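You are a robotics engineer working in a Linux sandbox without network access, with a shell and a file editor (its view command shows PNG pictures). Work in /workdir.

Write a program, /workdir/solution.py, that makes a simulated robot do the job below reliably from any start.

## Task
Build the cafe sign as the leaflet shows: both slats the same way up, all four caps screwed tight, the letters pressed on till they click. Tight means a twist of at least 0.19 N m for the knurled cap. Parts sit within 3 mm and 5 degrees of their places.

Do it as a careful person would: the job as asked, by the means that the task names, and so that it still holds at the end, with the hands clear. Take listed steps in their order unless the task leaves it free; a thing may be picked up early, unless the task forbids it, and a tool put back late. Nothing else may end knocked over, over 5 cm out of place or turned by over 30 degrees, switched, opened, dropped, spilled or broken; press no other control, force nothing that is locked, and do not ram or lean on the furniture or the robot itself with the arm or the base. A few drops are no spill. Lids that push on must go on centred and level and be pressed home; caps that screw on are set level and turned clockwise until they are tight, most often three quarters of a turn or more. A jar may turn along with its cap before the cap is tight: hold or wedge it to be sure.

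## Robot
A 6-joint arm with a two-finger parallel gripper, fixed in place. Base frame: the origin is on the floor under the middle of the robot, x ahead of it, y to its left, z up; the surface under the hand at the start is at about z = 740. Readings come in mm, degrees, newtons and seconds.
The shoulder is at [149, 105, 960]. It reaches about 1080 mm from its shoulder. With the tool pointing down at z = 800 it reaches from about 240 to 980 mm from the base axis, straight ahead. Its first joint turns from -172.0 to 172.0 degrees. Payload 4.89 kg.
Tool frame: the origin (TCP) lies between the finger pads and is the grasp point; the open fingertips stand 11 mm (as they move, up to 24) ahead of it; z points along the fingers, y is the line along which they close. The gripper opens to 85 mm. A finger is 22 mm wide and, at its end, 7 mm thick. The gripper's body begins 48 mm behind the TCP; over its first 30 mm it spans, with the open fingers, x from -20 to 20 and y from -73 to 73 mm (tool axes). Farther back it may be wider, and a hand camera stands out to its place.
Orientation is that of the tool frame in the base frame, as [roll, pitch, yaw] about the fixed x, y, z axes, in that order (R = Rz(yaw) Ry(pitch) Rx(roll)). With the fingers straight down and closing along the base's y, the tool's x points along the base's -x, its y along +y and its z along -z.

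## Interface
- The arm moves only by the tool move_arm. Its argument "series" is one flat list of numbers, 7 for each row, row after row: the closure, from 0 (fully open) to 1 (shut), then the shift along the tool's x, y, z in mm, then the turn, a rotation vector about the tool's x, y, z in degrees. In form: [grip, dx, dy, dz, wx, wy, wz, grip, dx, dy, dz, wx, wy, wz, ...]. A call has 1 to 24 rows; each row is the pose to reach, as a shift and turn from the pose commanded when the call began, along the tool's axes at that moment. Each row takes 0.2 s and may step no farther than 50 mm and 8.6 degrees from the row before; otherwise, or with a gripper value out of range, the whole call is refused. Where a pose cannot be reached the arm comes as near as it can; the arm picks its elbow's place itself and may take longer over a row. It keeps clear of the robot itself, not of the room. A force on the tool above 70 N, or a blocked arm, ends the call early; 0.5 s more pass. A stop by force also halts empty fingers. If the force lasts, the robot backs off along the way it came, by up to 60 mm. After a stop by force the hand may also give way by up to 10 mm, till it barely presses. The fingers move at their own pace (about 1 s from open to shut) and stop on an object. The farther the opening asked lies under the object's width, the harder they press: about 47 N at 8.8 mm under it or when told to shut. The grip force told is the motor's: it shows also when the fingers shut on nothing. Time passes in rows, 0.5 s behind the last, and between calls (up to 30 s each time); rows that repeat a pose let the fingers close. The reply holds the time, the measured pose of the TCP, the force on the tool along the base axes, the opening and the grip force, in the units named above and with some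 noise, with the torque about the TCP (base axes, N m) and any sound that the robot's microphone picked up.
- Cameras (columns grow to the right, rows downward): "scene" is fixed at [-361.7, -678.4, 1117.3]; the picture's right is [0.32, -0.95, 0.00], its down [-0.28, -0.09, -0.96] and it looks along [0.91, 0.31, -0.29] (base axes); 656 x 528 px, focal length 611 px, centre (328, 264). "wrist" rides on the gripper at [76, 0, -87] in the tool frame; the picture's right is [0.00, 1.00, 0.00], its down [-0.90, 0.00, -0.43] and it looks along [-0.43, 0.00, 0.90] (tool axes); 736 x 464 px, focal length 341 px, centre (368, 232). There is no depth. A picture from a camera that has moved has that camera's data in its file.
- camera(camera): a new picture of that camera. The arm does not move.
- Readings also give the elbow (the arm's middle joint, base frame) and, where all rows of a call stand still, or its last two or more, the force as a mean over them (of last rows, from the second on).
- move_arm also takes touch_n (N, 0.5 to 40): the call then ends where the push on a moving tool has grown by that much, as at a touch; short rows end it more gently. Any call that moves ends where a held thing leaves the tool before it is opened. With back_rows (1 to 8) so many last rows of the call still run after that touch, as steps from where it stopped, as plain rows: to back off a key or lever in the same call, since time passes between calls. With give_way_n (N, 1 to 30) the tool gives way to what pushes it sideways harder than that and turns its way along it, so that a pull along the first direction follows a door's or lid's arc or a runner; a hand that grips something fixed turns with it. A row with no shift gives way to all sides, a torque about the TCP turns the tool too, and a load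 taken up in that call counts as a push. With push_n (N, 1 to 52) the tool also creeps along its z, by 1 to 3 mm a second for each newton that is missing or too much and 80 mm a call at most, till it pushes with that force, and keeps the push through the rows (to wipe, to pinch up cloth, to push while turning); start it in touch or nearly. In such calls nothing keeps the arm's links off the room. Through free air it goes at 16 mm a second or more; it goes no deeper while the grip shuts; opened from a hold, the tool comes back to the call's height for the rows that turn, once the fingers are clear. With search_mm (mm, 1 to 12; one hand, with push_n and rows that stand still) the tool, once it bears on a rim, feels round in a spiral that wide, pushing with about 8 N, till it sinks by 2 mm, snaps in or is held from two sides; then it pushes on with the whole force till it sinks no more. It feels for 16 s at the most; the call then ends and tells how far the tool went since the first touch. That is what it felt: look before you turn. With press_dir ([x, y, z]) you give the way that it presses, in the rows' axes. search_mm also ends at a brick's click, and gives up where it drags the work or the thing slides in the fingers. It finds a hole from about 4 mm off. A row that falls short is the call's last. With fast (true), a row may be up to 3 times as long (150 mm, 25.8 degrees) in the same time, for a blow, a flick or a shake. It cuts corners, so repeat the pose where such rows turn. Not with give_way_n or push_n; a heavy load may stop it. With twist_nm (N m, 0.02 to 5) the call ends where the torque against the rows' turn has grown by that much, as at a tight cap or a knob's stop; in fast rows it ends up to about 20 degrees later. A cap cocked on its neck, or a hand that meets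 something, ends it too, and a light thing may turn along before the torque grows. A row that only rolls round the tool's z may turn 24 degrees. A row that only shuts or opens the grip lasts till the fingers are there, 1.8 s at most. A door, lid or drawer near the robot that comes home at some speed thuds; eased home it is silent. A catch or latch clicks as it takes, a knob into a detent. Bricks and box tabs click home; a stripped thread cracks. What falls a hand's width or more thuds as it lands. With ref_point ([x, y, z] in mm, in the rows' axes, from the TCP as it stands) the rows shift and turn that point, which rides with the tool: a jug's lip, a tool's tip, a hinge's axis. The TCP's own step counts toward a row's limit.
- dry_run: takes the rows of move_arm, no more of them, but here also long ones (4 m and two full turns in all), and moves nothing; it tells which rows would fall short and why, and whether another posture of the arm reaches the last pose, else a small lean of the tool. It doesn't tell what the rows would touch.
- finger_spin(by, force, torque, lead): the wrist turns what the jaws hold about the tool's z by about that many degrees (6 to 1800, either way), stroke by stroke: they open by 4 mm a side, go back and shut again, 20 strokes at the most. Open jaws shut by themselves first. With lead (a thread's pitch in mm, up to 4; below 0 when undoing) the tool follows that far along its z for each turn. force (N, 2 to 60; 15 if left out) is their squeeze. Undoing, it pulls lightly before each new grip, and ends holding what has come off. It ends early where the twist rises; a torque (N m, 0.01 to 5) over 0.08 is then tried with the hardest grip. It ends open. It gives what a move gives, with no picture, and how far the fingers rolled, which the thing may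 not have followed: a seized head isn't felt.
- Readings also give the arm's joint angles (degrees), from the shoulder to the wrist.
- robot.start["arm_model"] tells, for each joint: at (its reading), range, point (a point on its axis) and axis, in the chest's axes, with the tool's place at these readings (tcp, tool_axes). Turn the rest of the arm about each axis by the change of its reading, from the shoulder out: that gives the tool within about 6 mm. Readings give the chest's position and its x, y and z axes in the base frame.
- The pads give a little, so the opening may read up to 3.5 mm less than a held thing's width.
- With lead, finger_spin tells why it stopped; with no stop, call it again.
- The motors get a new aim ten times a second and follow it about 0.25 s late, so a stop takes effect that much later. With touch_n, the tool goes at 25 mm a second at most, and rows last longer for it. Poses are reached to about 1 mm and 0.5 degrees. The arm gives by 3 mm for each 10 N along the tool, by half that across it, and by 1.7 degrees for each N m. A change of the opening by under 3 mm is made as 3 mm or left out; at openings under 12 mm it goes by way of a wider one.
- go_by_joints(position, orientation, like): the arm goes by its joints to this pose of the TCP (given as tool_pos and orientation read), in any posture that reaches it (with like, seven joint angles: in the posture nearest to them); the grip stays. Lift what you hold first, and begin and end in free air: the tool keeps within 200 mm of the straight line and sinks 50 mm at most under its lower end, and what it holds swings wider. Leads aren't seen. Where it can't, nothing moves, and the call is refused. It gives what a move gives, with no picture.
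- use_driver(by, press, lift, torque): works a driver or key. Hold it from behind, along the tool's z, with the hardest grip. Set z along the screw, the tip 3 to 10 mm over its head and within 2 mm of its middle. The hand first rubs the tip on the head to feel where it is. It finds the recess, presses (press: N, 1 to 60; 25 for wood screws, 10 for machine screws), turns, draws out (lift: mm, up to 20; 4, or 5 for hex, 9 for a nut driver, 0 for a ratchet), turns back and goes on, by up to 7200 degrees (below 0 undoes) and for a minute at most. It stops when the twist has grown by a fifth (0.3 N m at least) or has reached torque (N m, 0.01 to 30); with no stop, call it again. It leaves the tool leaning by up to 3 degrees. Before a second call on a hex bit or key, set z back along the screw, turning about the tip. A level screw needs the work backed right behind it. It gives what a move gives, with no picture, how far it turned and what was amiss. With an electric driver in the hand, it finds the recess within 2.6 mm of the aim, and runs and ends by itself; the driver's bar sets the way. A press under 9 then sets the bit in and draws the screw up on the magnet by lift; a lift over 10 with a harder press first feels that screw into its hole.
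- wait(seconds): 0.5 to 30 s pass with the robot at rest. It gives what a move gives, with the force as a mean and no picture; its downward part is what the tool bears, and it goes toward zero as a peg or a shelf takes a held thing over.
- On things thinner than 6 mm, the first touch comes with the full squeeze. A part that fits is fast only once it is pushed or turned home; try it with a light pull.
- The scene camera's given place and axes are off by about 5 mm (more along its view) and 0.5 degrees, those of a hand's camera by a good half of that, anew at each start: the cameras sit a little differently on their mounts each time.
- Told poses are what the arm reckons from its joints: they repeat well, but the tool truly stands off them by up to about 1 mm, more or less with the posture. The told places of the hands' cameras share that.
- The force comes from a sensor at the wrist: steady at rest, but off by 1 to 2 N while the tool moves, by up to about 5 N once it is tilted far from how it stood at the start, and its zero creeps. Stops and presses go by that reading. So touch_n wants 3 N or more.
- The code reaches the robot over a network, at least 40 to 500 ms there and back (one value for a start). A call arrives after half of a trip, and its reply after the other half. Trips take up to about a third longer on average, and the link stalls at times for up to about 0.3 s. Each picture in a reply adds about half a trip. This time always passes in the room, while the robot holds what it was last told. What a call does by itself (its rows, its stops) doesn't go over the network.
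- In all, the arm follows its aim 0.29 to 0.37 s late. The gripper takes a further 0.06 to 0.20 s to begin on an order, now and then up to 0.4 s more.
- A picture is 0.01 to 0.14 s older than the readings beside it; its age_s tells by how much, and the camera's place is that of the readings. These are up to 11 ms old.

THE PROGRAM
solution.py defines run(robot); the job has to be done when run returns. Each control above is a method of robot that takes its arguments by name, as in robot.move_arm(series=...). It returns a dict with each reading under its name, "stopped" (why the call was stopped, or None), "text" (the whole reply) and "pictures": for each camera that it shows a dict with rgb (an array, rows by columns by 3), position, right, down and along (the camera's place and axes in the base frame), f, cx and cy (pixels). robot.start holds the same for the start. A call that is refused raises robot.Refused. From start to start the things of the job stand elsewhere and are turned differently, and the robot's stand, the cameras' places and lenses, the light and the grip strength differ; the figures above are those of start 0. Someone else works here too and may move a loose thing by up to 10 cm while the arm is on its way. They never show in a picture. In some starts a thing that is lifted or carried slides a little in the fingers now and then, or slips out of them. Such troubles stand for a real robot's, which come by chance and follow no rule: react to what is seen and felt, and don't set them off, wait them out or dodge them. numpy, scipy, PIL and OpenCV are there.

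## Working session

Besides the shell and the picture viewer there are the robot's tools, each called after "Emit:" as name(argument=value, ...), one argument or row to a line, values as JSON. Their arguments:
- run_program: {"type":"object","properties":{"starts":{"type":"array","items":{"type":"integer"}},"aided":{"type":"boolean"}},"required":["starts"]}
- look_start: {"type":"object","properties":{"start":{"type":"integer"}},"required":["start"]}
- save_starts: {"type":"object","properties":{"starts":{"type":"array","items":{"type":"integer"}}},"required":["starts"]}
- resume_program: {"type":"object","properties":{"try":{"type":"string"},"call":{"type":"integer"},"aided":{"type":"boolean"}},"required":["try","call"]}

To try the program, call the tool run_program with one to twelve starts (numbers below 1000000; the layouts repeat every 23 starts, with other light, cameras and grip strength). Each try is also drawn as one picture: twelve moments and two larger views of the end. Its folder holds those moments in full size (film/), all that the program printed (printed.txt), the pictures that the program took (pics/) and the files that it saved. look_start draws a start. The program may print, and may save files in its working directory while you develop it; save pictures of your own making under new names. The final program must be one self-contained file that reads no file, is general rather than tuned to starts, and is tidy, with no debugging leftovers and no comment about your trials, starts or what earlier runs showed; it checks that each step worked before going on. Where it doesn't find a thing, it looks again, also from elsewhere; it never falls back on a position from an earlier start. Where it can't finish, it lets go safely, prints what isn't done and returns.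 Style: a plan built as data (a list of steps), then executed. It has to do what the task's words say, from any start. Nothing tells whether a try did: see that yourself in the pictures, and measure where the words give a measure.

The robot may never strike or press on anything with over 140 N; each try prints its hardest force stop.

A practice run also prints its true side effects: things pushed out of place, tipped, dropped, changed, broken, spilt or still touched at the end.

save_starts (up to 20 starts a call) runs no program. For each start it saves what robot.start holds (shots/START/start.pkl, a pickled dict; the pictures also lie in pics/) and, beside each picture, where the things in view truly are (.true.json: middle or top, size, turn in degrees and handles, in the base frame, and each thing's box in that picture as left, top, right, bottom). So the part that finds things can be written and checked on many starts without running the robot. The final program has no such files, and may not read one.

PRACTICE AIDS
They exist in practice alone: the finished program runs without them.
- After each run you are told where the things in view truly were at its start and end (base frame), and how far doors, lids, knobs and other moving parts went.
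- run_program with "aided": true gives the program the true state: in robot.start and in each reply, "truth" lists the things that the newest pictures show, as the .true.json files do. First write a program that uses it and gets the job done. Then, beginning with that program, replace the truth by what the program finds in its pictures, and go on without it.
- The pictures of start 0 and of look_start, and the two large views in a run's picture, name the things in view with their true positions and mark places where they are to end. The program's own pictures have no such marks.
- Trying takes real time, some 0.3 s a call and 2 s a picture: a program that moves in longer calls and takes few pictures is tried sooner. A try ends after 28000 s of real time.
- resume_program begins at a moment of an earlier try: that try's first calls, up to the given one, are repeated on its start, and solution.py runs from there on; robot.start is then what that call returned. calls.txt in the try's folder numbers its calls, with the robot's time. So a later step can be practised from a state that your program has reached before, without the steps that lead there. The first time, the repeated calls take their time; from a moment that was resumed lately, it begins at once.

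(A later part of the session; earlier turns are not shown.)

View /workdir/dev/m_scene_0.jpg

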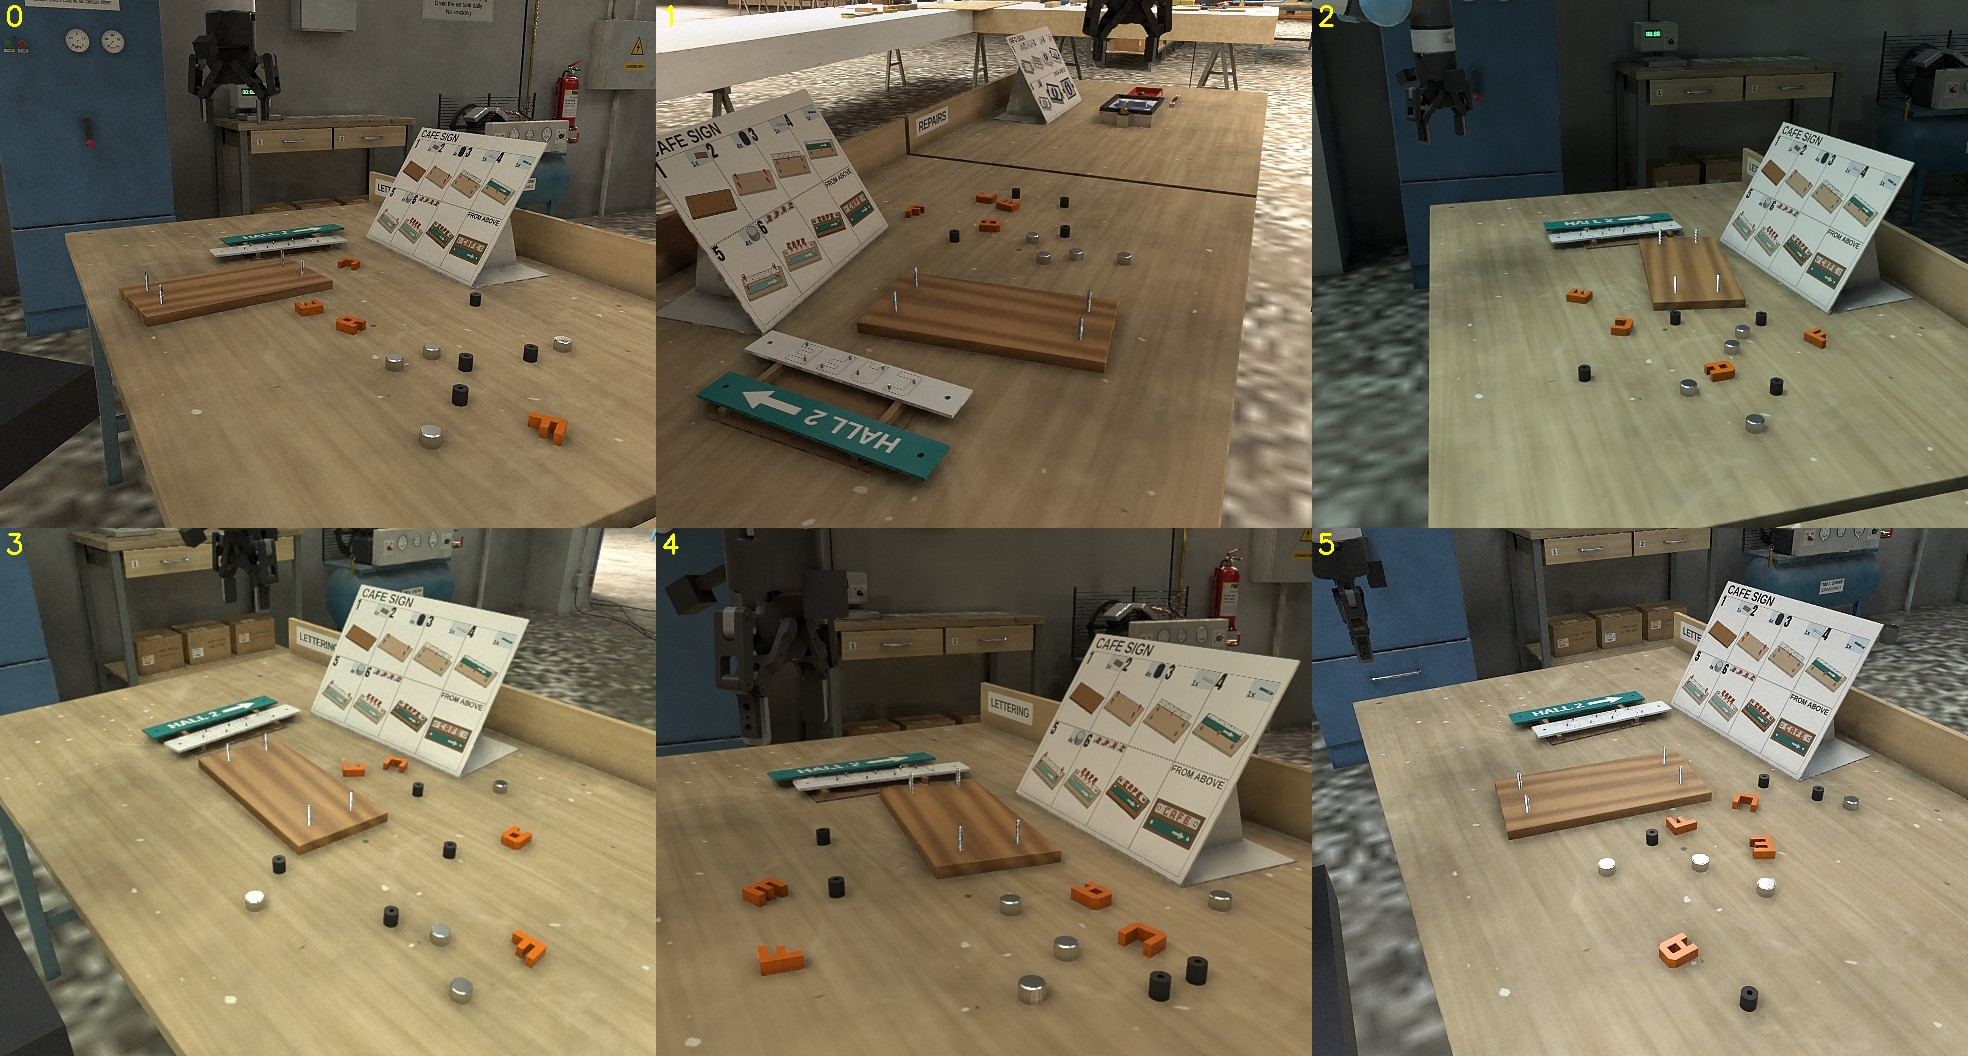

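View /workdir/dev/m_scene_6.jpg

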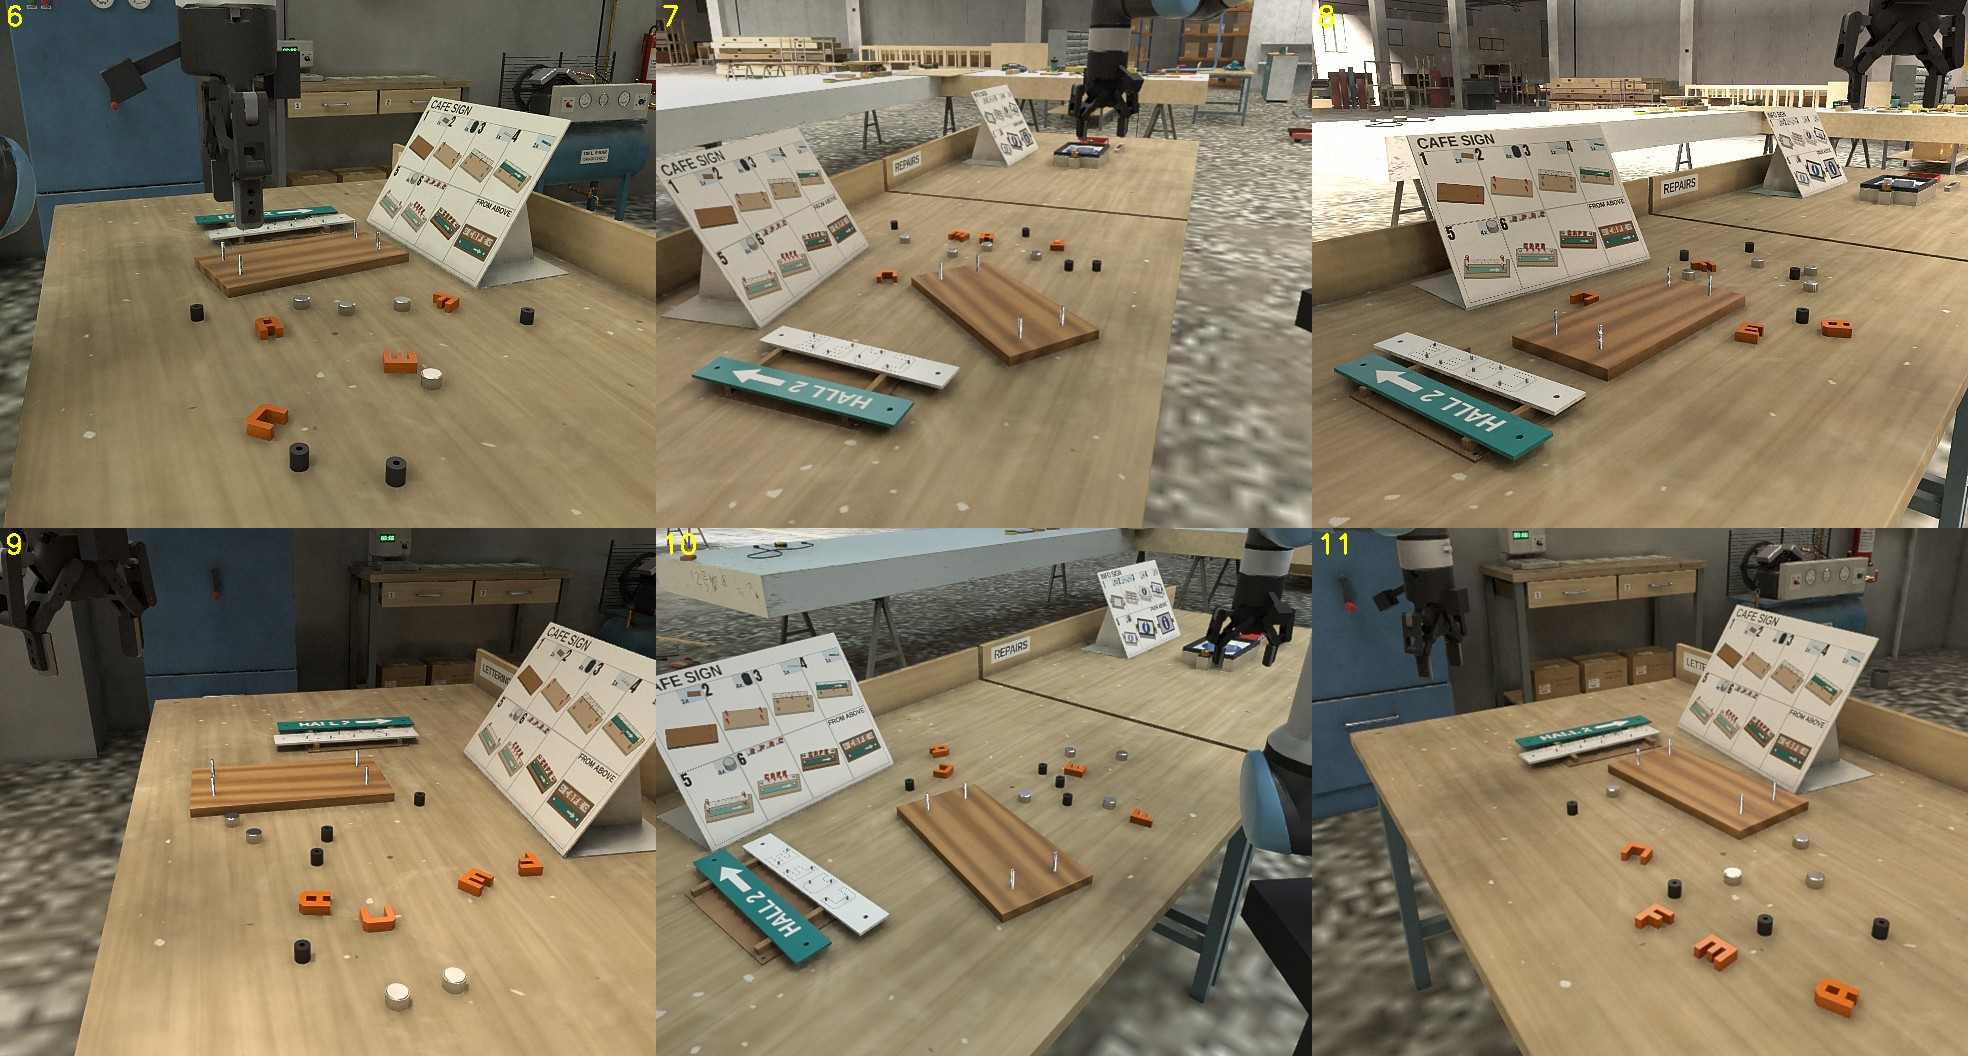

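View /workdir/dev/m_scene_12.jpg

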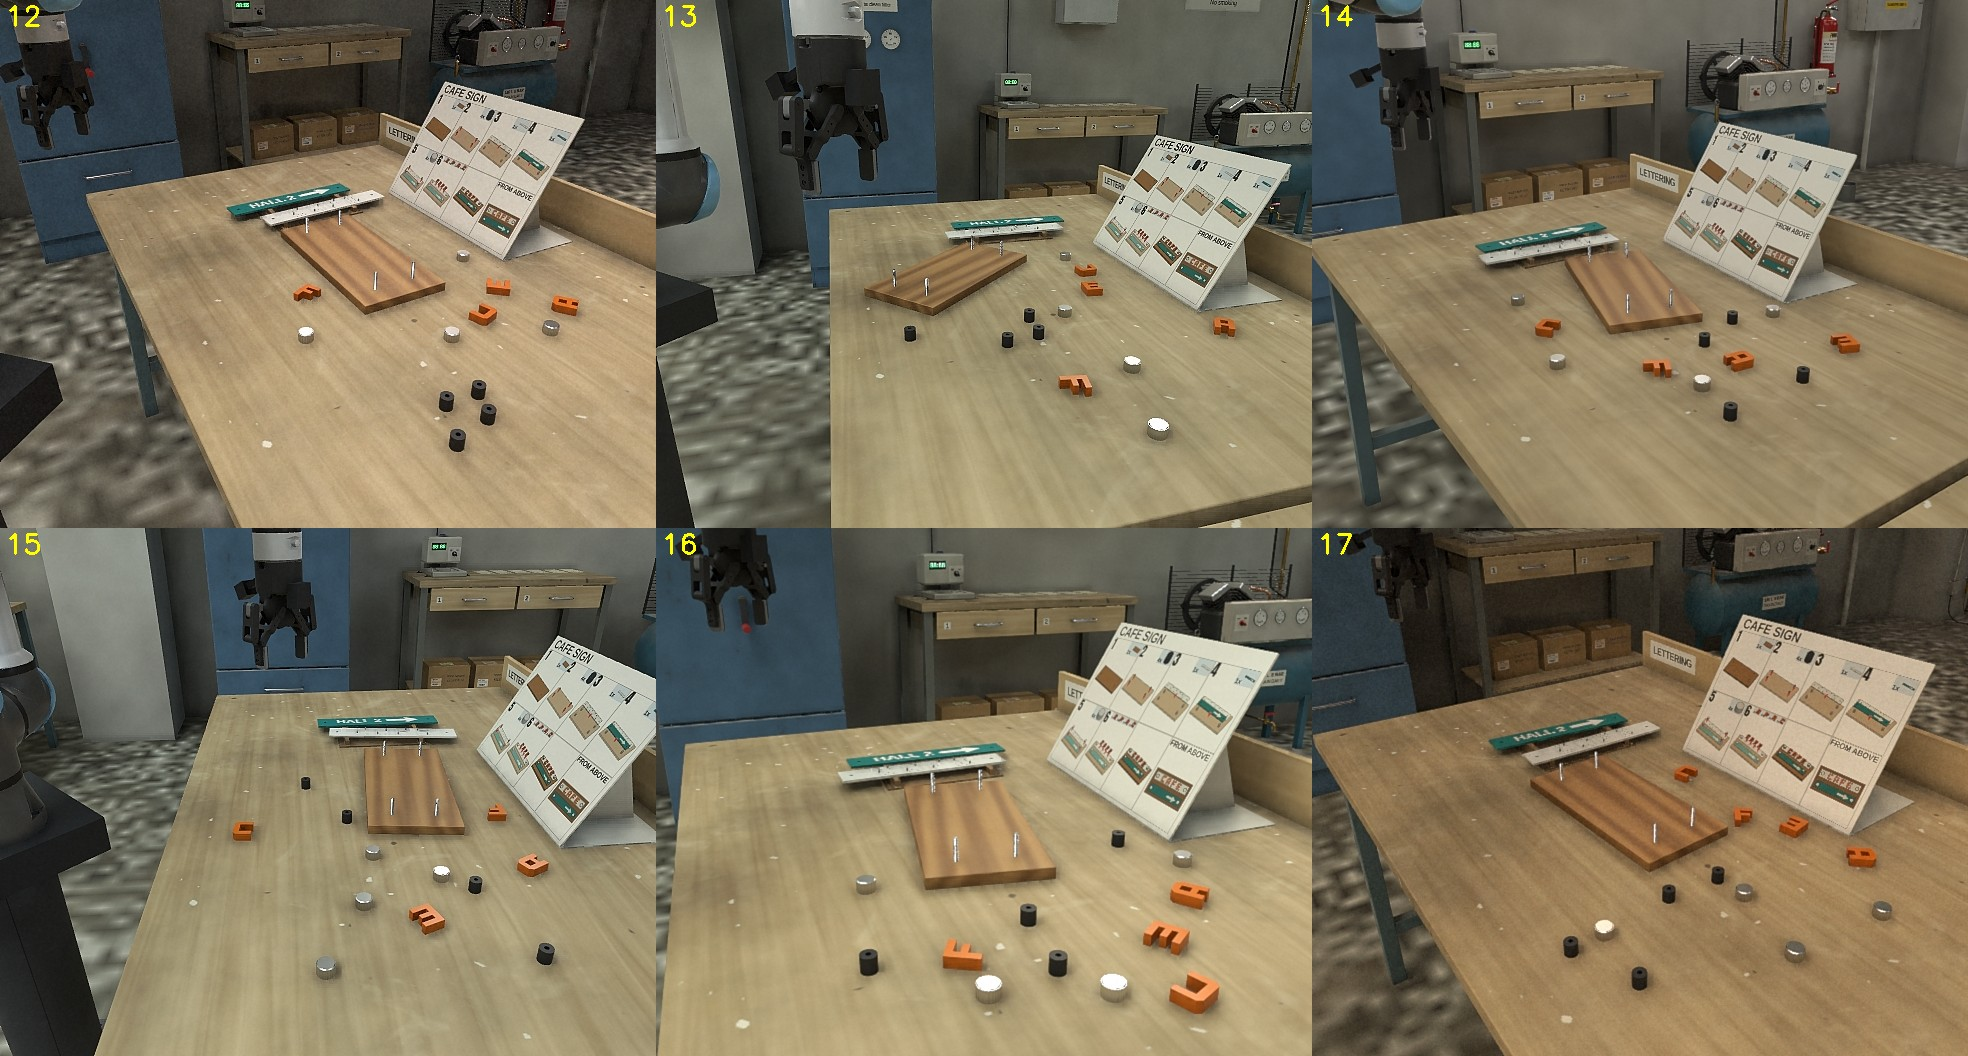

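View /workdir/dev/m_scene_18.jpg

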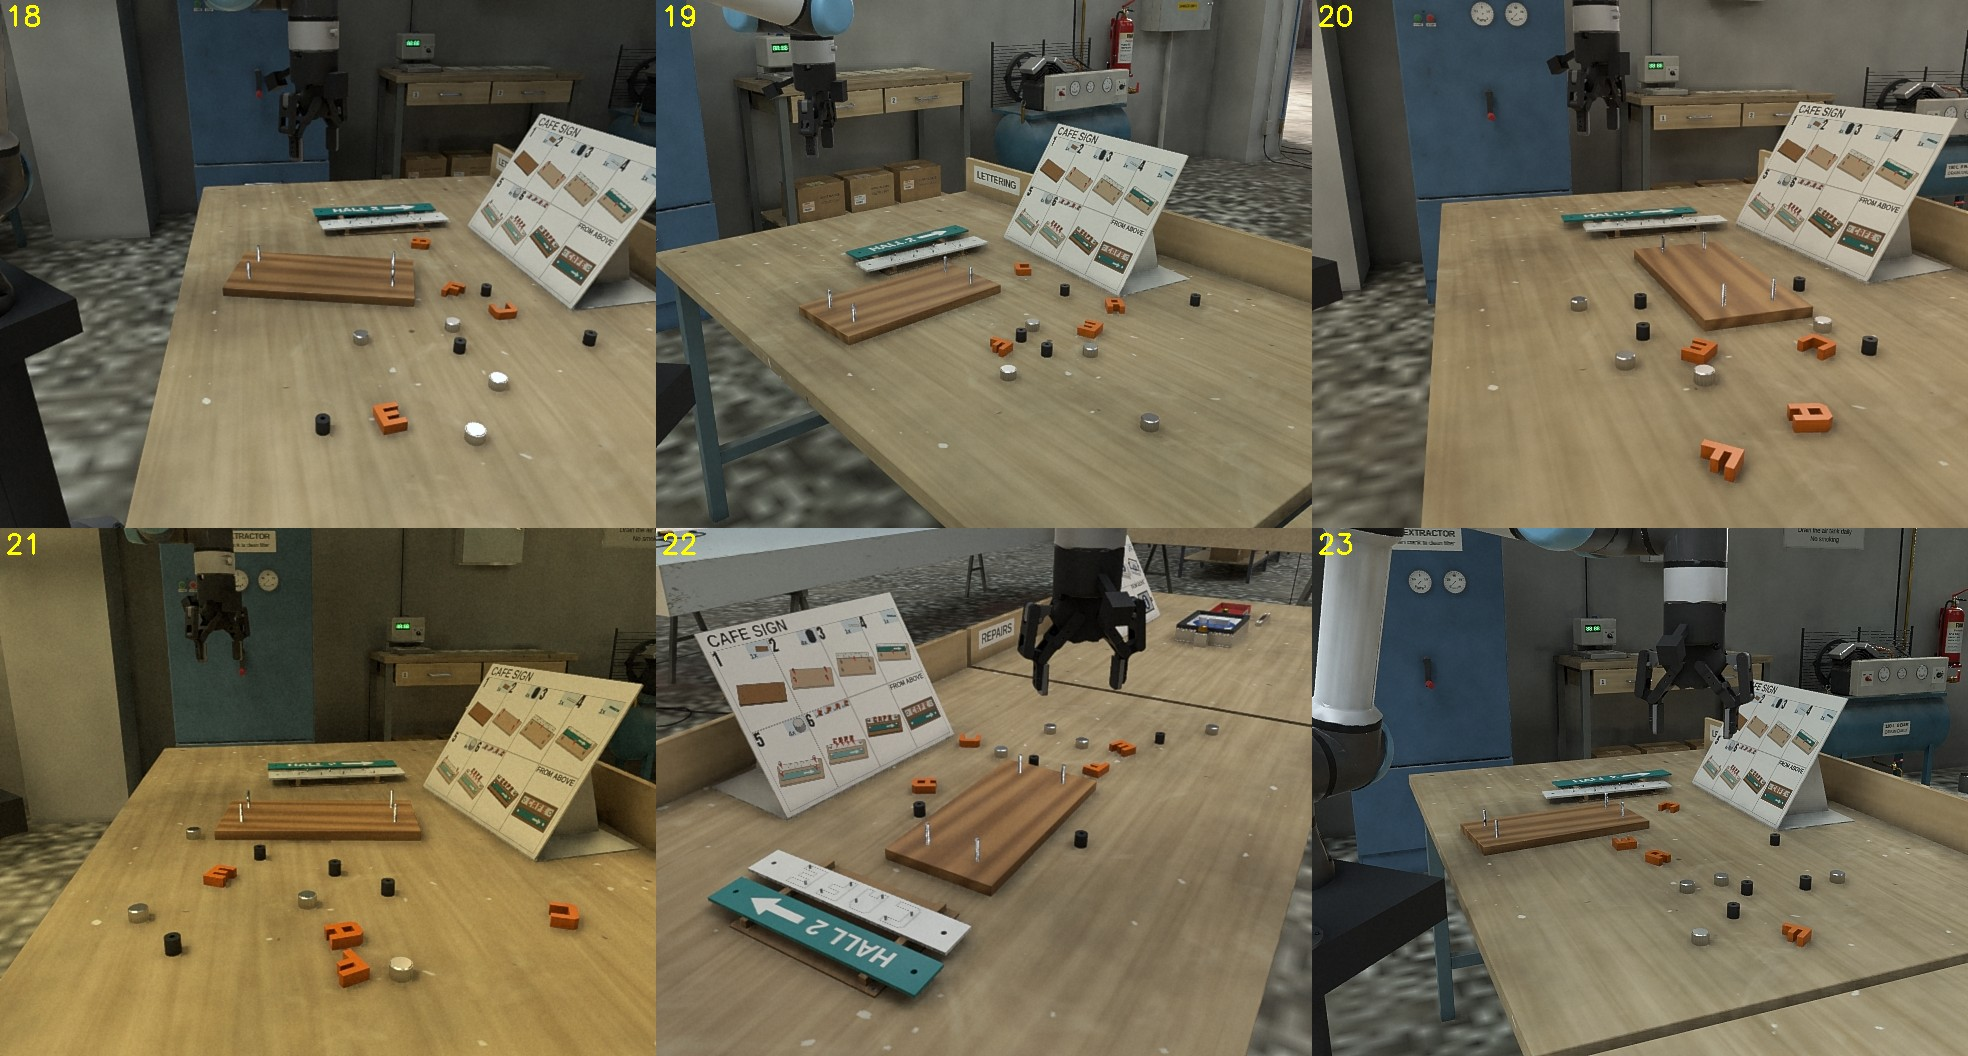

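```bash
cd /workdir; grep -o '{"name": "sign leaflet[^}]*}' shots/*/pics/000_scene.true.json; cat shots/3/pics/000_scene.true.json | python3 -c "
import json,sys
for t in json.load(sys.stdin)['things']: print(t['name'],t['centre'],t['yaw'])"
cat > dev/base.py <<'E'
import numpy as np, cv2, pickle, time
from scipy.spatial.transform import Rotation as Rot

def down(yaw):
    c,s=np.cos(np.radians(yaw)),np.sin(np.radians(yaw))
    return np.array([[c,-s,0],[s,c,0],[0,0,1]])@np.diag([-1.,1,-1])

class Arm:
    def __init__(s,robot):
        s.r=robot; s.last=robot.start; s.grip=0.; s.n=0
    @property
    def p(s): return np.array(s.last['tool_pos'])
    @property
    def R(s): return Rot.from_euler('xyz',s.last['orientation'],degrees=True).as_matrix()
    def go(s,p,R=None,grip=None,step=40,hold=0,**kw):
        if grip is not None: s.grip=grip
        R=s.R if R is None else R
        while True:
            d=s.R.T@(np.array(p)-s.p); w=Rot.from_matrix(s.R.T@R).as_rotvec(degrees=True)
            n=int(max(1,np.ceil(np.linalg.norm(d)/step),np.ceil(np.linalg.norm(w)/8)))
            m=min(n,24-hold)
            rows=[[s.grip,*(d*i/n),*(w*i/n)] for i in range(1,m+1)]
            rows+=[rows[-1]]*hold
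            s.last=s.r.move_arm(series=[float(v) for r in rows for v in r],**kw)
            if m==n or s.last['stopped']: return s.last
    def pic(s,name,cam='wrist'):
        r=s.r.camera(camera=cam)
        pickle.dump(dict(pic=r['pictures'][cam],last={k:v for k,v in s.last.items() if k!='pictures'},truth=r.get('truth')),open(name+'.pkl','wb'))
        return r
E
cat dev/base.py > solution.py; cat >> solution.py <<'E'

def run(robot):
    a=Arm(robot)
    T={}
    for t in robot.start['truth']: T.setdefault(t['name'],[]).append(t)
    r=a.go(a.p+[0,0,10]); print(r['text']); print(r.keys(), list(r['pictures']) if 'pictures' in r else None)
    r=a.pic('a'); print(r['text']); print(r.keys())
    L=np.array(T['sign leaflet'][0]['centre'])
    Rt=Rot.from_euler('y',-30,degrees=True).as_matrix()@down(0)
    for i,(dy,dz,dx) in enumerate([(0,130,-150),(110,120,-70),(-110,120,-70),(-110,40,-120),(110,40,-120)]):
        r=a.go(L+[dx,dy,dz],Rt); print(r['text']); a.pic(f'leaf{i}')
    a.go([650,100,1000],down(0))
    for nm,hs in [('white letter slat',[120,40]),('teal arrow slat',[120]),('sign backboard',[200,100]),('raised a letter',[50]),('raised c letter',[50]),('raised e letter',[50]),('raised f letter',[50]),('knurled cap',[50]),('sign spacer',[50])]:
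        c=np.array(T[nm][0]['centre']); yaw=T[nm][0]['yaw']
        yaw=(yaw+90+90)%180-90 if ('slat' in nm or 'board' in nm) else 0
        for h in hs:
            r=a.go([c[0],c[1],900],down(yaw))
            r=a.go(c+[0,0,h],down(yaw),hold=2); print(nm,c+[0,0,h],r['tool_pos'],r['orientation'],r['joint angles'])
            a.pic(nm.replace(' ','_')+str(h))
        a.go([c[0],c[1],900],down(yaw))
E
```

```text
shots/3/pics/000_scene.true.json:{"name": "sign leaflet", "centre": [1002.0, 151.0, 873.0], "size": [420.0, 193.0, 265.0], "yaw": -88.0, "tilt": 0, "foot_top_z": [740.0, 1005.0], "box": [310, 57, 530, 251]}
sign backboard [639.0, 96.0, 766.0] -95.0
sign spacer [812.0, -54.0, 750.0] -131.0
sign spacer [498.0, -82.0, 750.0] -5.0
sign spacer [543.0, -260.0, 750.0] 168.0
sign spacer [713.0, -210.0, 750.0] -73.0
teal arrow slat [700.0, 444.0, 758.0] 2.0
white letter slat [707.0, 361.0, 761.0] 4.0
knurled cap [518.0, -392.0, 748.0] 132.0
knurled cap [428.0, -125.0, 748.0] -53.0
knurled cap [936.0, -135.0, 748.0] 90.0
knurled cap [567.0, -320.0, 748.0] -130.0
raised f letter [627.0, -398.0, 747.0] -176.0
raised e letter [780.0, 78.0, 747.0] 54.0
raised c letter [855.0, 42.0, 747.0] -153.0
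raised a letter [819.0, -249.0, 747.0] 93.0
sign leaflet [1002.0, 151.0, 873.0] -88.0
```

Emit:
run_program(
  starts=[3],
  aided=true,
)

```text
start 3: the program ran to its end; ended at 86 s after 55 calls; force stops 0; side effects: none; picture: runs/004_start3/film.png
truly, at the start (base frame, mm): sign backboard middle [639.0, 96.0, 766.0], turned -95.0 degrees; sign spacer middle [812.0, -54.0, 750.0], turned -131.0 degrees; sign spacer middle [498.0, -82.0, 750.0], turned -5.0 degrees; sign spacer middle [543.0, -260.0, 750.0], turned 168.0 degrees; sign spacer middle [713.0, -210.0, 750.0], turned -73.0 degrees; teal arrow slat middle [700.0, 444.0, 758.0], turned 2.0 degrees; white letter slat middle [707.0, 361.0, 761.0], turned 4.0 degrees; knurled cap middle [518.0, -392.0, 748.0], turned 132.0 degrees; knurled cap middle [428.0, -125.0, 748.0], turned -53.0 degrees; knurled cap middle [936.0, -135.0, 748.0], turned 90.0 degrees; knurled cap middle [567.0, -320.0, 748.0], turned -130.0 degrees; raised f letter middle [627.0, -398.0, 747.0], turned -176.0 degrees; raised e letter middle [780.0, 78.0, 747.0], turned 54.0 degrees; raised c letter middle [855.0, 42.0, 747.0], turned -153.0 degrees; raised a letter middle [819.0, -249.0, 747.0], turned 93.0 degrees; sign leaflet middle [1002.0, 151.0, 873.0], turned -88.0 degrees
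truly, at the end (base frame, mm): sign backboard middle [639.0, 96.0, 766.0], turned -95.0 degrees; sign spacer middle [812.0, -54.0, 750.0], turned -131.0 degrees; sign spacer middle [498.0, -82.0, 750.0], turned -5.0 degrees; sign spacer middle [543.0, -260.0, 750.0], turned 168.0 degrees; sign spacer middle [713.0, -210.0, 750.0], turned -73.0 degrees; teal arrow slat middle [700.0, 444.0, 758.0], turned 2.0 degrees; white letter slat middle [707.0, 361.0, 761.0], turned 4.0 degrees; knurled cap middle [518.0, -392.0, 748.0], turned 132.0 degrees; knurled cap middle [428.0, -125.0, 748.0], turned -53.0 degrees; knurled cap middle [936.0, -135.0, 748.0], turned 90.0 degrees; knurled cap middle [567.0, -320.0, 748.0], turned -130.0 degrees; raised f letter middle [627.0, -398.0, 747.0], turned -176.0 degrees; raised e letter middle [780.0, 78.0, 747.0], turned 54.0 degrees; raised c letter middle [855.0, 42.0, 747.0], turned -153.0 degrees; raised a letter middle [819.0, -249.0, 747.0], turned 93.0 degrees; sign leaflet middle [1002.0, 151.0, 873.0], turned -88.0 degrees
3, -180.0]
force: [0.2, -0.4, 1.1]
wrist_torque: [-0.01, 0.17, 0.04]
width: 85.2
grasp_force: 0.0
joint angles: [-7.2, 41.6, 0.0, 67.1, 138.8, 86.3, -6.2]
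elbow: [341.1, -27.9, 1278.1]
joints allow a turn about the tool's z of: [180.0, -160.0]
chest position: [-0.2, -0.1, 960.1]
chest axes: [[1.0, 0.0, 0.0], [0.0, 1.0, 0.0], [0.0, 0.0, 1.0]]
time_s: 12.5
tool_pos: [881.8, 39.9, 913.1]
orientation: [179.9, 29.6, -180.0]
force: [0.8, -0.5, 1.0]
wrist_torque: [0.02, 0.22, 0.04]
width: 85.2
grasp_force: 0.1
joint angles: [-7.8, 40.0, 0.0, 82.7, 152.0, 86.1, -6.8]
elbow: [330.9, -30.0, 1285.9]
joints allow a turn about the tool's z of: [180.0, -160.0]
chest position: [-0.2, -0.1, 960.1]
chest axes: [[1.0, 0.0, 0.0], [0.0, 1.0, 0.0], [0.0, 0.0, 1.0]]
time_s: 15.3
tool_pos: [881.8, 261.3, 912.7]
orientation: [179.9, 30.2, -179.9]
force: [0.7, -0.3, 0.9]
wrist_torque: [-0.03, 0.21, 0.02]
width: 85.2
grasp_force: 0.1
joint angles: [10.1, 45.4, 0.0, 72.9, 148.2, 94.9, 8.7]
elbow: [357.0, 60.0, 1258.0]
joints allow a turn about the tool's z of: [160.0, -180.0]
chest position: [-0.2, -0.1, 960.1]
chest axes: [[1.0, 0.0002, 0.0], [-0.0002, 1.0, 0.0], [0.0, 0.0, 1.0]]
white letter slat [707. 361. 881.] [706.7, 361.0, 881.4] [-179.8, -0.1, 94.2] [18.7, 39.9, 0.0, 74.5, 114.3, 89.9, 104.5]
white letter slat [707. 361. 801.] [707.1, 361.2, 800.2] [180.0, -0.4, 93.7] [18.6, 45.2, 0.0, 78.5, 123.8, 89.6, 105.0]
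teal arrow slat [700. 444. 878.] [700.4, 443.1, 878.4] [-179.9, -0.1, 92.0] [24.7, 45.1, 0.0, 65.8, 110.9, 89.9, 112.8]
sign backboard [639.  96. 966.] [638.9, 95.9, 966.6] [-179.8, -0.1, 174.9] [-3.7, 15.6, 0.0, 98.6, 114.1, 90.2, 1.4]
sign backboard [639.  96. 866.] [639.1, 96.3, 865.8] [179.9, -0.4, 175.4] [-3.8, 22.9, 0.0, 105.4, 128.0, 89.9, 0.8]
raised a letter [ 819. -249.  797.] [818.4, -248.0, 797.3] [179.8, -0.1, -179.8] [-27.8, 52.7, 0.0, 64.3, 116.8, 89.8, -28.0]
raised c letter [855.  42. 797.] [855.6, 41.5, 797.1] [-179.9, 0.1, -179.9] [-6.7, 52.4, 0.0, 64.9, 117.4, 90.1, -6.8]
raised e letter [780.  78. 797.] [780.1, 78.0, 796.6] [179.8, -0.2, -179.9] [-4.6, 43.7, 0.0, 81.9, 125.4, 89.8, -4.7]
raised f letter [ 627. -398.  797.] [625.9, -398.0, 797.3] [179.9, -0.3, -179.8] [-46.2, 40.2, 0.0, 88.6, 128.5, 90.2, -46.4]
knurled cap [ 518. -392.  798.] [517.2, -392.1, 797.8] [-180.0, -0.4, 179.7] [-53.4, 31.0, 0.0, 105.5, 136.2, 90.3, -53.1]
sign spacer [812. -54. 800.] [811.5, -54.0, 799.7] [179.9, -0.1, 179.7] [-14.4, 46.9, 0.0, 75.3, 122.0, 90.0, -14.1]
```

```bash
cd /workdir; ls runs/004_start3 runs/004_start3/pics | head -120; head -60 runs/004_start3/printed.txt; head -20 runs/004_start3/calls.txt | cut -c1-200
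```

```text
runs/004_start3:
a.pkl
calls.txt
film
film.png
knurled_cap50.pkl
leaf0.pkl
leaf1.pkl
leaf2.pkl
leaf3.pkl
leaf4.pkl
pics
printed.txt
raised_a_letter50.pkl
raised_c_letter50.pkl
raised_e_letter50.pkl
raised_f_letter50.pkl
sign_backboard100.pkl
sign_backboard200.pkl
sign_spacer50.pkl
solution.py
teal_arrow_slat120.pkl
white_letter_slat120.pkl
white_letter_slat40.pkl

runs/004_start3/pics:
000_scene.json
000_scene.png
000_wrist.json
000_wrist.png
002_wrist.json
002_wrist.png
004_wrist.json
004_wrist.png
007_wrist.json
007_wrist.png
009_wrist.json
009_wrist.png
012_wrist.json
012_wrist.png
014_wrist.json
014_wrist.png
019_wrist.json
019_wrist.png
023_wrist.json
023_wrist.png
028_wrist.json
028_wrist.png
033_wrist.json
033_wrist.png
037_wrist.json
037_wrist.png
042_wrist.json
042_wrist.png
047_wrist.json
047_wrist.png
052_wrist.json
052_wrist.png
057_wrist.json
057_wrist.png
062_wrist.json
062_wrist.png
067_wrist.json
067_wrist.png
time_s: 1.0
tool_pos: [622.8, 165.9, 1067.1]
orientation: [-180.0, 0.0, 179.9]
force: [-0.3, 0.3, 0.1]
wrist_torque: [-0.04, -0.03, 0.0]
width: 85.2
grasp_force: 0.1
joint angles: [3.2, 11.6, 0.0, 88.3, 99.8, 90.0, 3.3]
elbow: [145.1, 12.0, 1376.1]
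joints allow a turn about the tool's z of: [170.0, -170.0]
chest position: [-0.2, -0.1, 960.1]
chest axes: [[1.0, 0.0, 0.0], [0.0, 1.0, 0.0], [0.0, 0.0, 1.0]]
dict_keys(['stopped', 'text', 'time_s', 'tool_pos', 'orientation', 'force', 'wrist_torque', 'width', 'grasp_force', 'joint angles', 'elbow', "joints allow a turn about the tool's z of", 'chest position', 'chest axes', 'truth', 'pictures']) []
taken
dict_keys(['stopped', 'text', 'taken', 'truth', 'pictures'])
time_s: 3.7
tool_pos: [851.9, 150.8, 1003.1]
orientation: [-179.8, 29.7, 179.9]
force: [0.2, -0.7, 0.8]
wrist_torque: [0.03, 0.12, 0.05]
width: 85.2
grasp_force: 0.0
joint angles: [1.5, 32.5, 0.0, 80.7, 142.9, 91.0, 1.4]
elbow: [287.8, 12.7, 1318.1]
joints allow a turn about the tool's z of: [170.0, -170.0]
chest position: [-0.2, -0.1, 960.1]
chest axes: [[1.0, 0.0, 0.0], [0.0, 1.0, 0.0], [0.0, 0.0, 1.0]]
time_s: 6.0
tool_pos: [931.3, 262.3, 993.0]
orientation: [-180.0, 30.1, -180.0]
force: [0.8, -0.1, 1.4]
wrist_torque: [-0.03, 0.25, 0.0]
width: 85.2
grasp_force: 0.0
joint angles: [9.5, 47.8, 0.0, 55.8, 133.4, 94.7, 8.3]
elbow: [370.1, 58.8, 1245.1]
joints allow a turn about the tool's z of: [160.0, -180.0]
chest position: [-0.2, -0.1, 960.1]
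chest axes: [[1.0, 0.0001, 0.0], [-0.0001, 1.0, 0.0], [0.0, 0.0, 1.0]]
time_s: 9.6
tool_pos: [932.9, 41.4, 992.9]
orientation: [179.9, 30.3, -180.0]
force: [0.2, -0.4, 1.1]
wrist_torque: [-0.01, 0.17, 0.04]
width: 85.2
grasp_force: 0.0
joint angles: [-7.2, 41.6, 0.0, 67.1, 138.8, 86.3, -6.2]
elbow: [341.1, -27.9, 1278.1]
joints allow a turn about the tool's z of: [180.0, -160.0]
chest position: [-0.2, -0.1, 960.1]
chest axes: [[1.0, 0.0, 0.0], [0.0, 1.0, 0.0], [0.0, 0.0, 1.0]]
time_s: 12.5
tool_pos: [881.8, 39.9, 913.1]
orientation: [179.9, 29.6, -180.0]
force: [0.8, -0.5, 1.0]
wrist_torque: [0.02, 0.22, 0.04]
width: 85.2
grasp_force: 0.1
joint angles: [-7.8, 40.0, 0.0, 82.7, 152.0, 86.1, -6.8]
elbow: [330.9, -30.0, 1285.9]
1 1.0 s move_arm
2 1.4 s camera
3 3.7 s move_arm
4 4.1 s camera
5 6.0 s move_arm
6 6.4 s camera
7 9.6 s move_arm
8 9.9 s camera
9 12.5 s move_arm
10 12.9 s camera
11 15.3 s move_arm
12 15.7 s camera
13 18.4 s move_arm
14 21.6 s move_arm
15 23.1 s move_arm
16 23.5 s camera
17 24.8 s move_arm
18 26.8 s move_arm
19 27.1 s camera
20 28.9 s move_arm
```

```bash
cd /workdir; cat > dev/v.py <<'E'
import sys,pickle,cv2,numpy as np
def load(f): return pickle.load(open(f,'rb'))
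def ortho(p,o,ex,ey,w,h,s):
    u,v=np.meshgrid((np.arange(int(w*s))+.5)/s-w/2,h/2-(np.arange(int(h*s))+.5)/s)
    P=np.array(o)+u[...,None]*np.array(ex)+v[...,None]*np.array(ey)-p['position']
    z=P@p['along']; x=P@p['right']/z*p['f']+p['cx']-.5; y=P@p['down']/z*p['f']+p['cy']-.5
    return cv2.remap(np.ascontiguousarray(p['rgb'][:,:,::-1]),x.astype('f4'),y.astype('f4'),cv2.INTER_CUBIC)
E
python3 - <<'E'
import sys; sys.path.insert(0,'dev')
from v import *
ims=[cv2.rotate(load(f'runs/004_start3/leaf{i}.pkl')['pic']['rgb'][:,:,::-1],cv2.ROTATE_180) for i in range(5)]
cv2.imwrite('dev/a.png',cv2.resize(ims[0],None,fx=2,fy=2,interpolation=cv2.INTER_CUBIC))
cv2.imwrite('dev/b.png',np.vstack([np.hstack([ims[1],ims[2]]),np.hstack([ims[4],ims[3]])]))
E
```

```text
(no output)
```

View /workdir/dev/b.png

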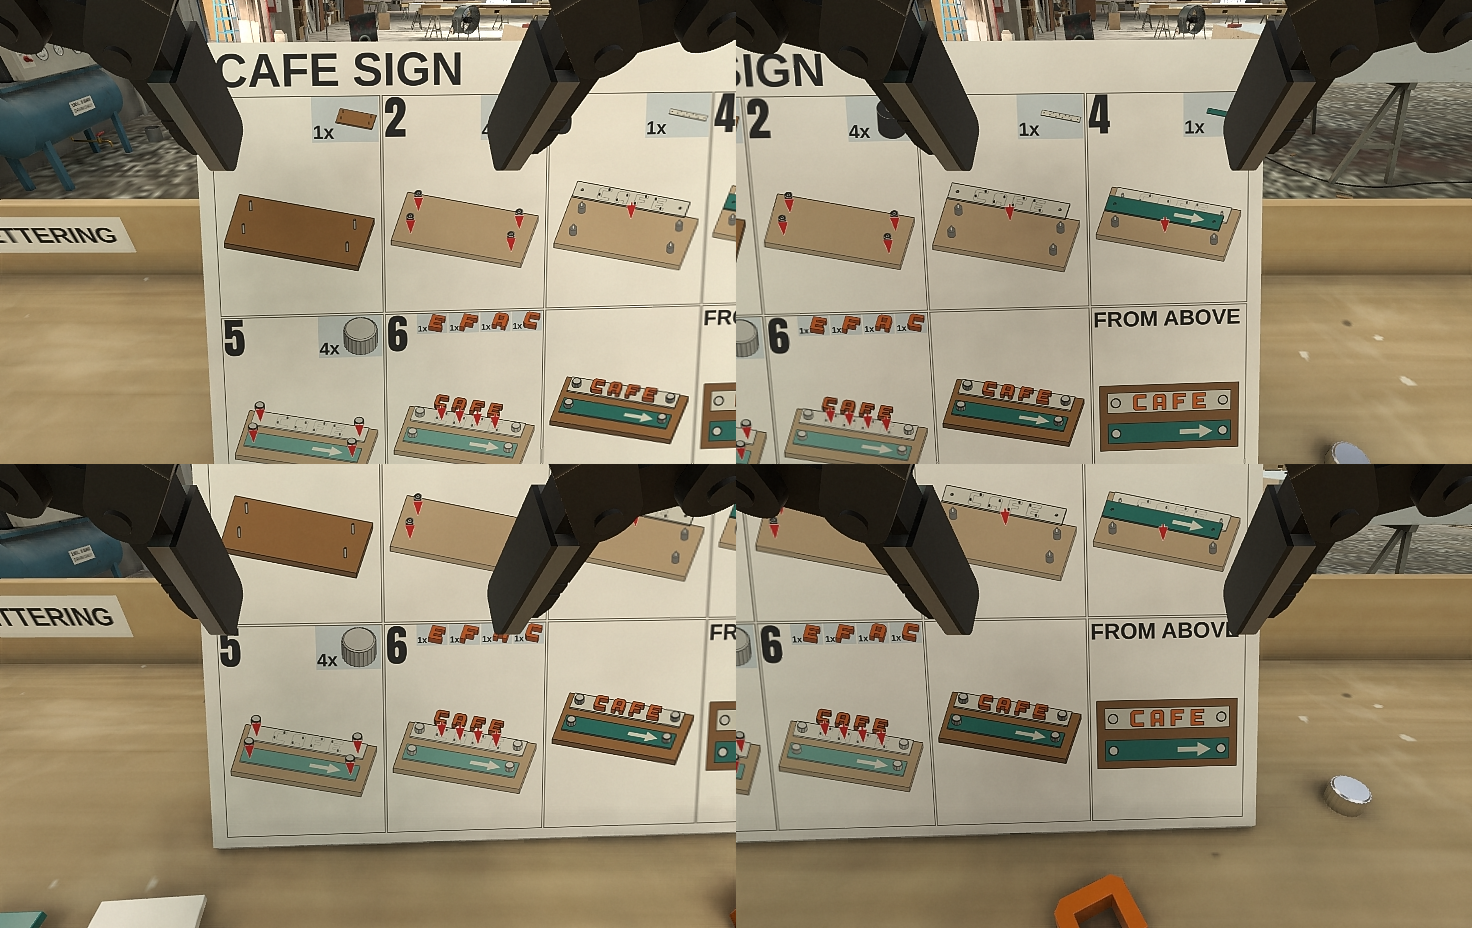

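```bash
cd /workdir; python3 - <<'E'
import sys; sys.path.insert(0,'dev')
from v import *
g=lambda n: load(f'runs/004_start3/{n}.pkl')['pic']['rgb'][:,:,::-1]
cv2.imwrite('dev/a.png',np.vstack([np.hstack([g('white_letter_slat120'),g('white_letter_slat40')]),np.hstack([g('sign_backboard200'),g('sign_backboard100')])]))
L=[cv2.resize(g(n+'50')[150:350,268:468],None,fx=2.4,fy=2.4,interpolation=cv2.INTER_CUBIC) for n in ['raised_a_letter','raised_c_letter','raised_e_letter','raised_f_letter','knurled_cap','sign_spacer']]
cv2.imwrite('dev/b.png',np.vstack([np.hstack(L[:3]),np.hstack(L[3:])]))
E
```

```text
(no output)
```

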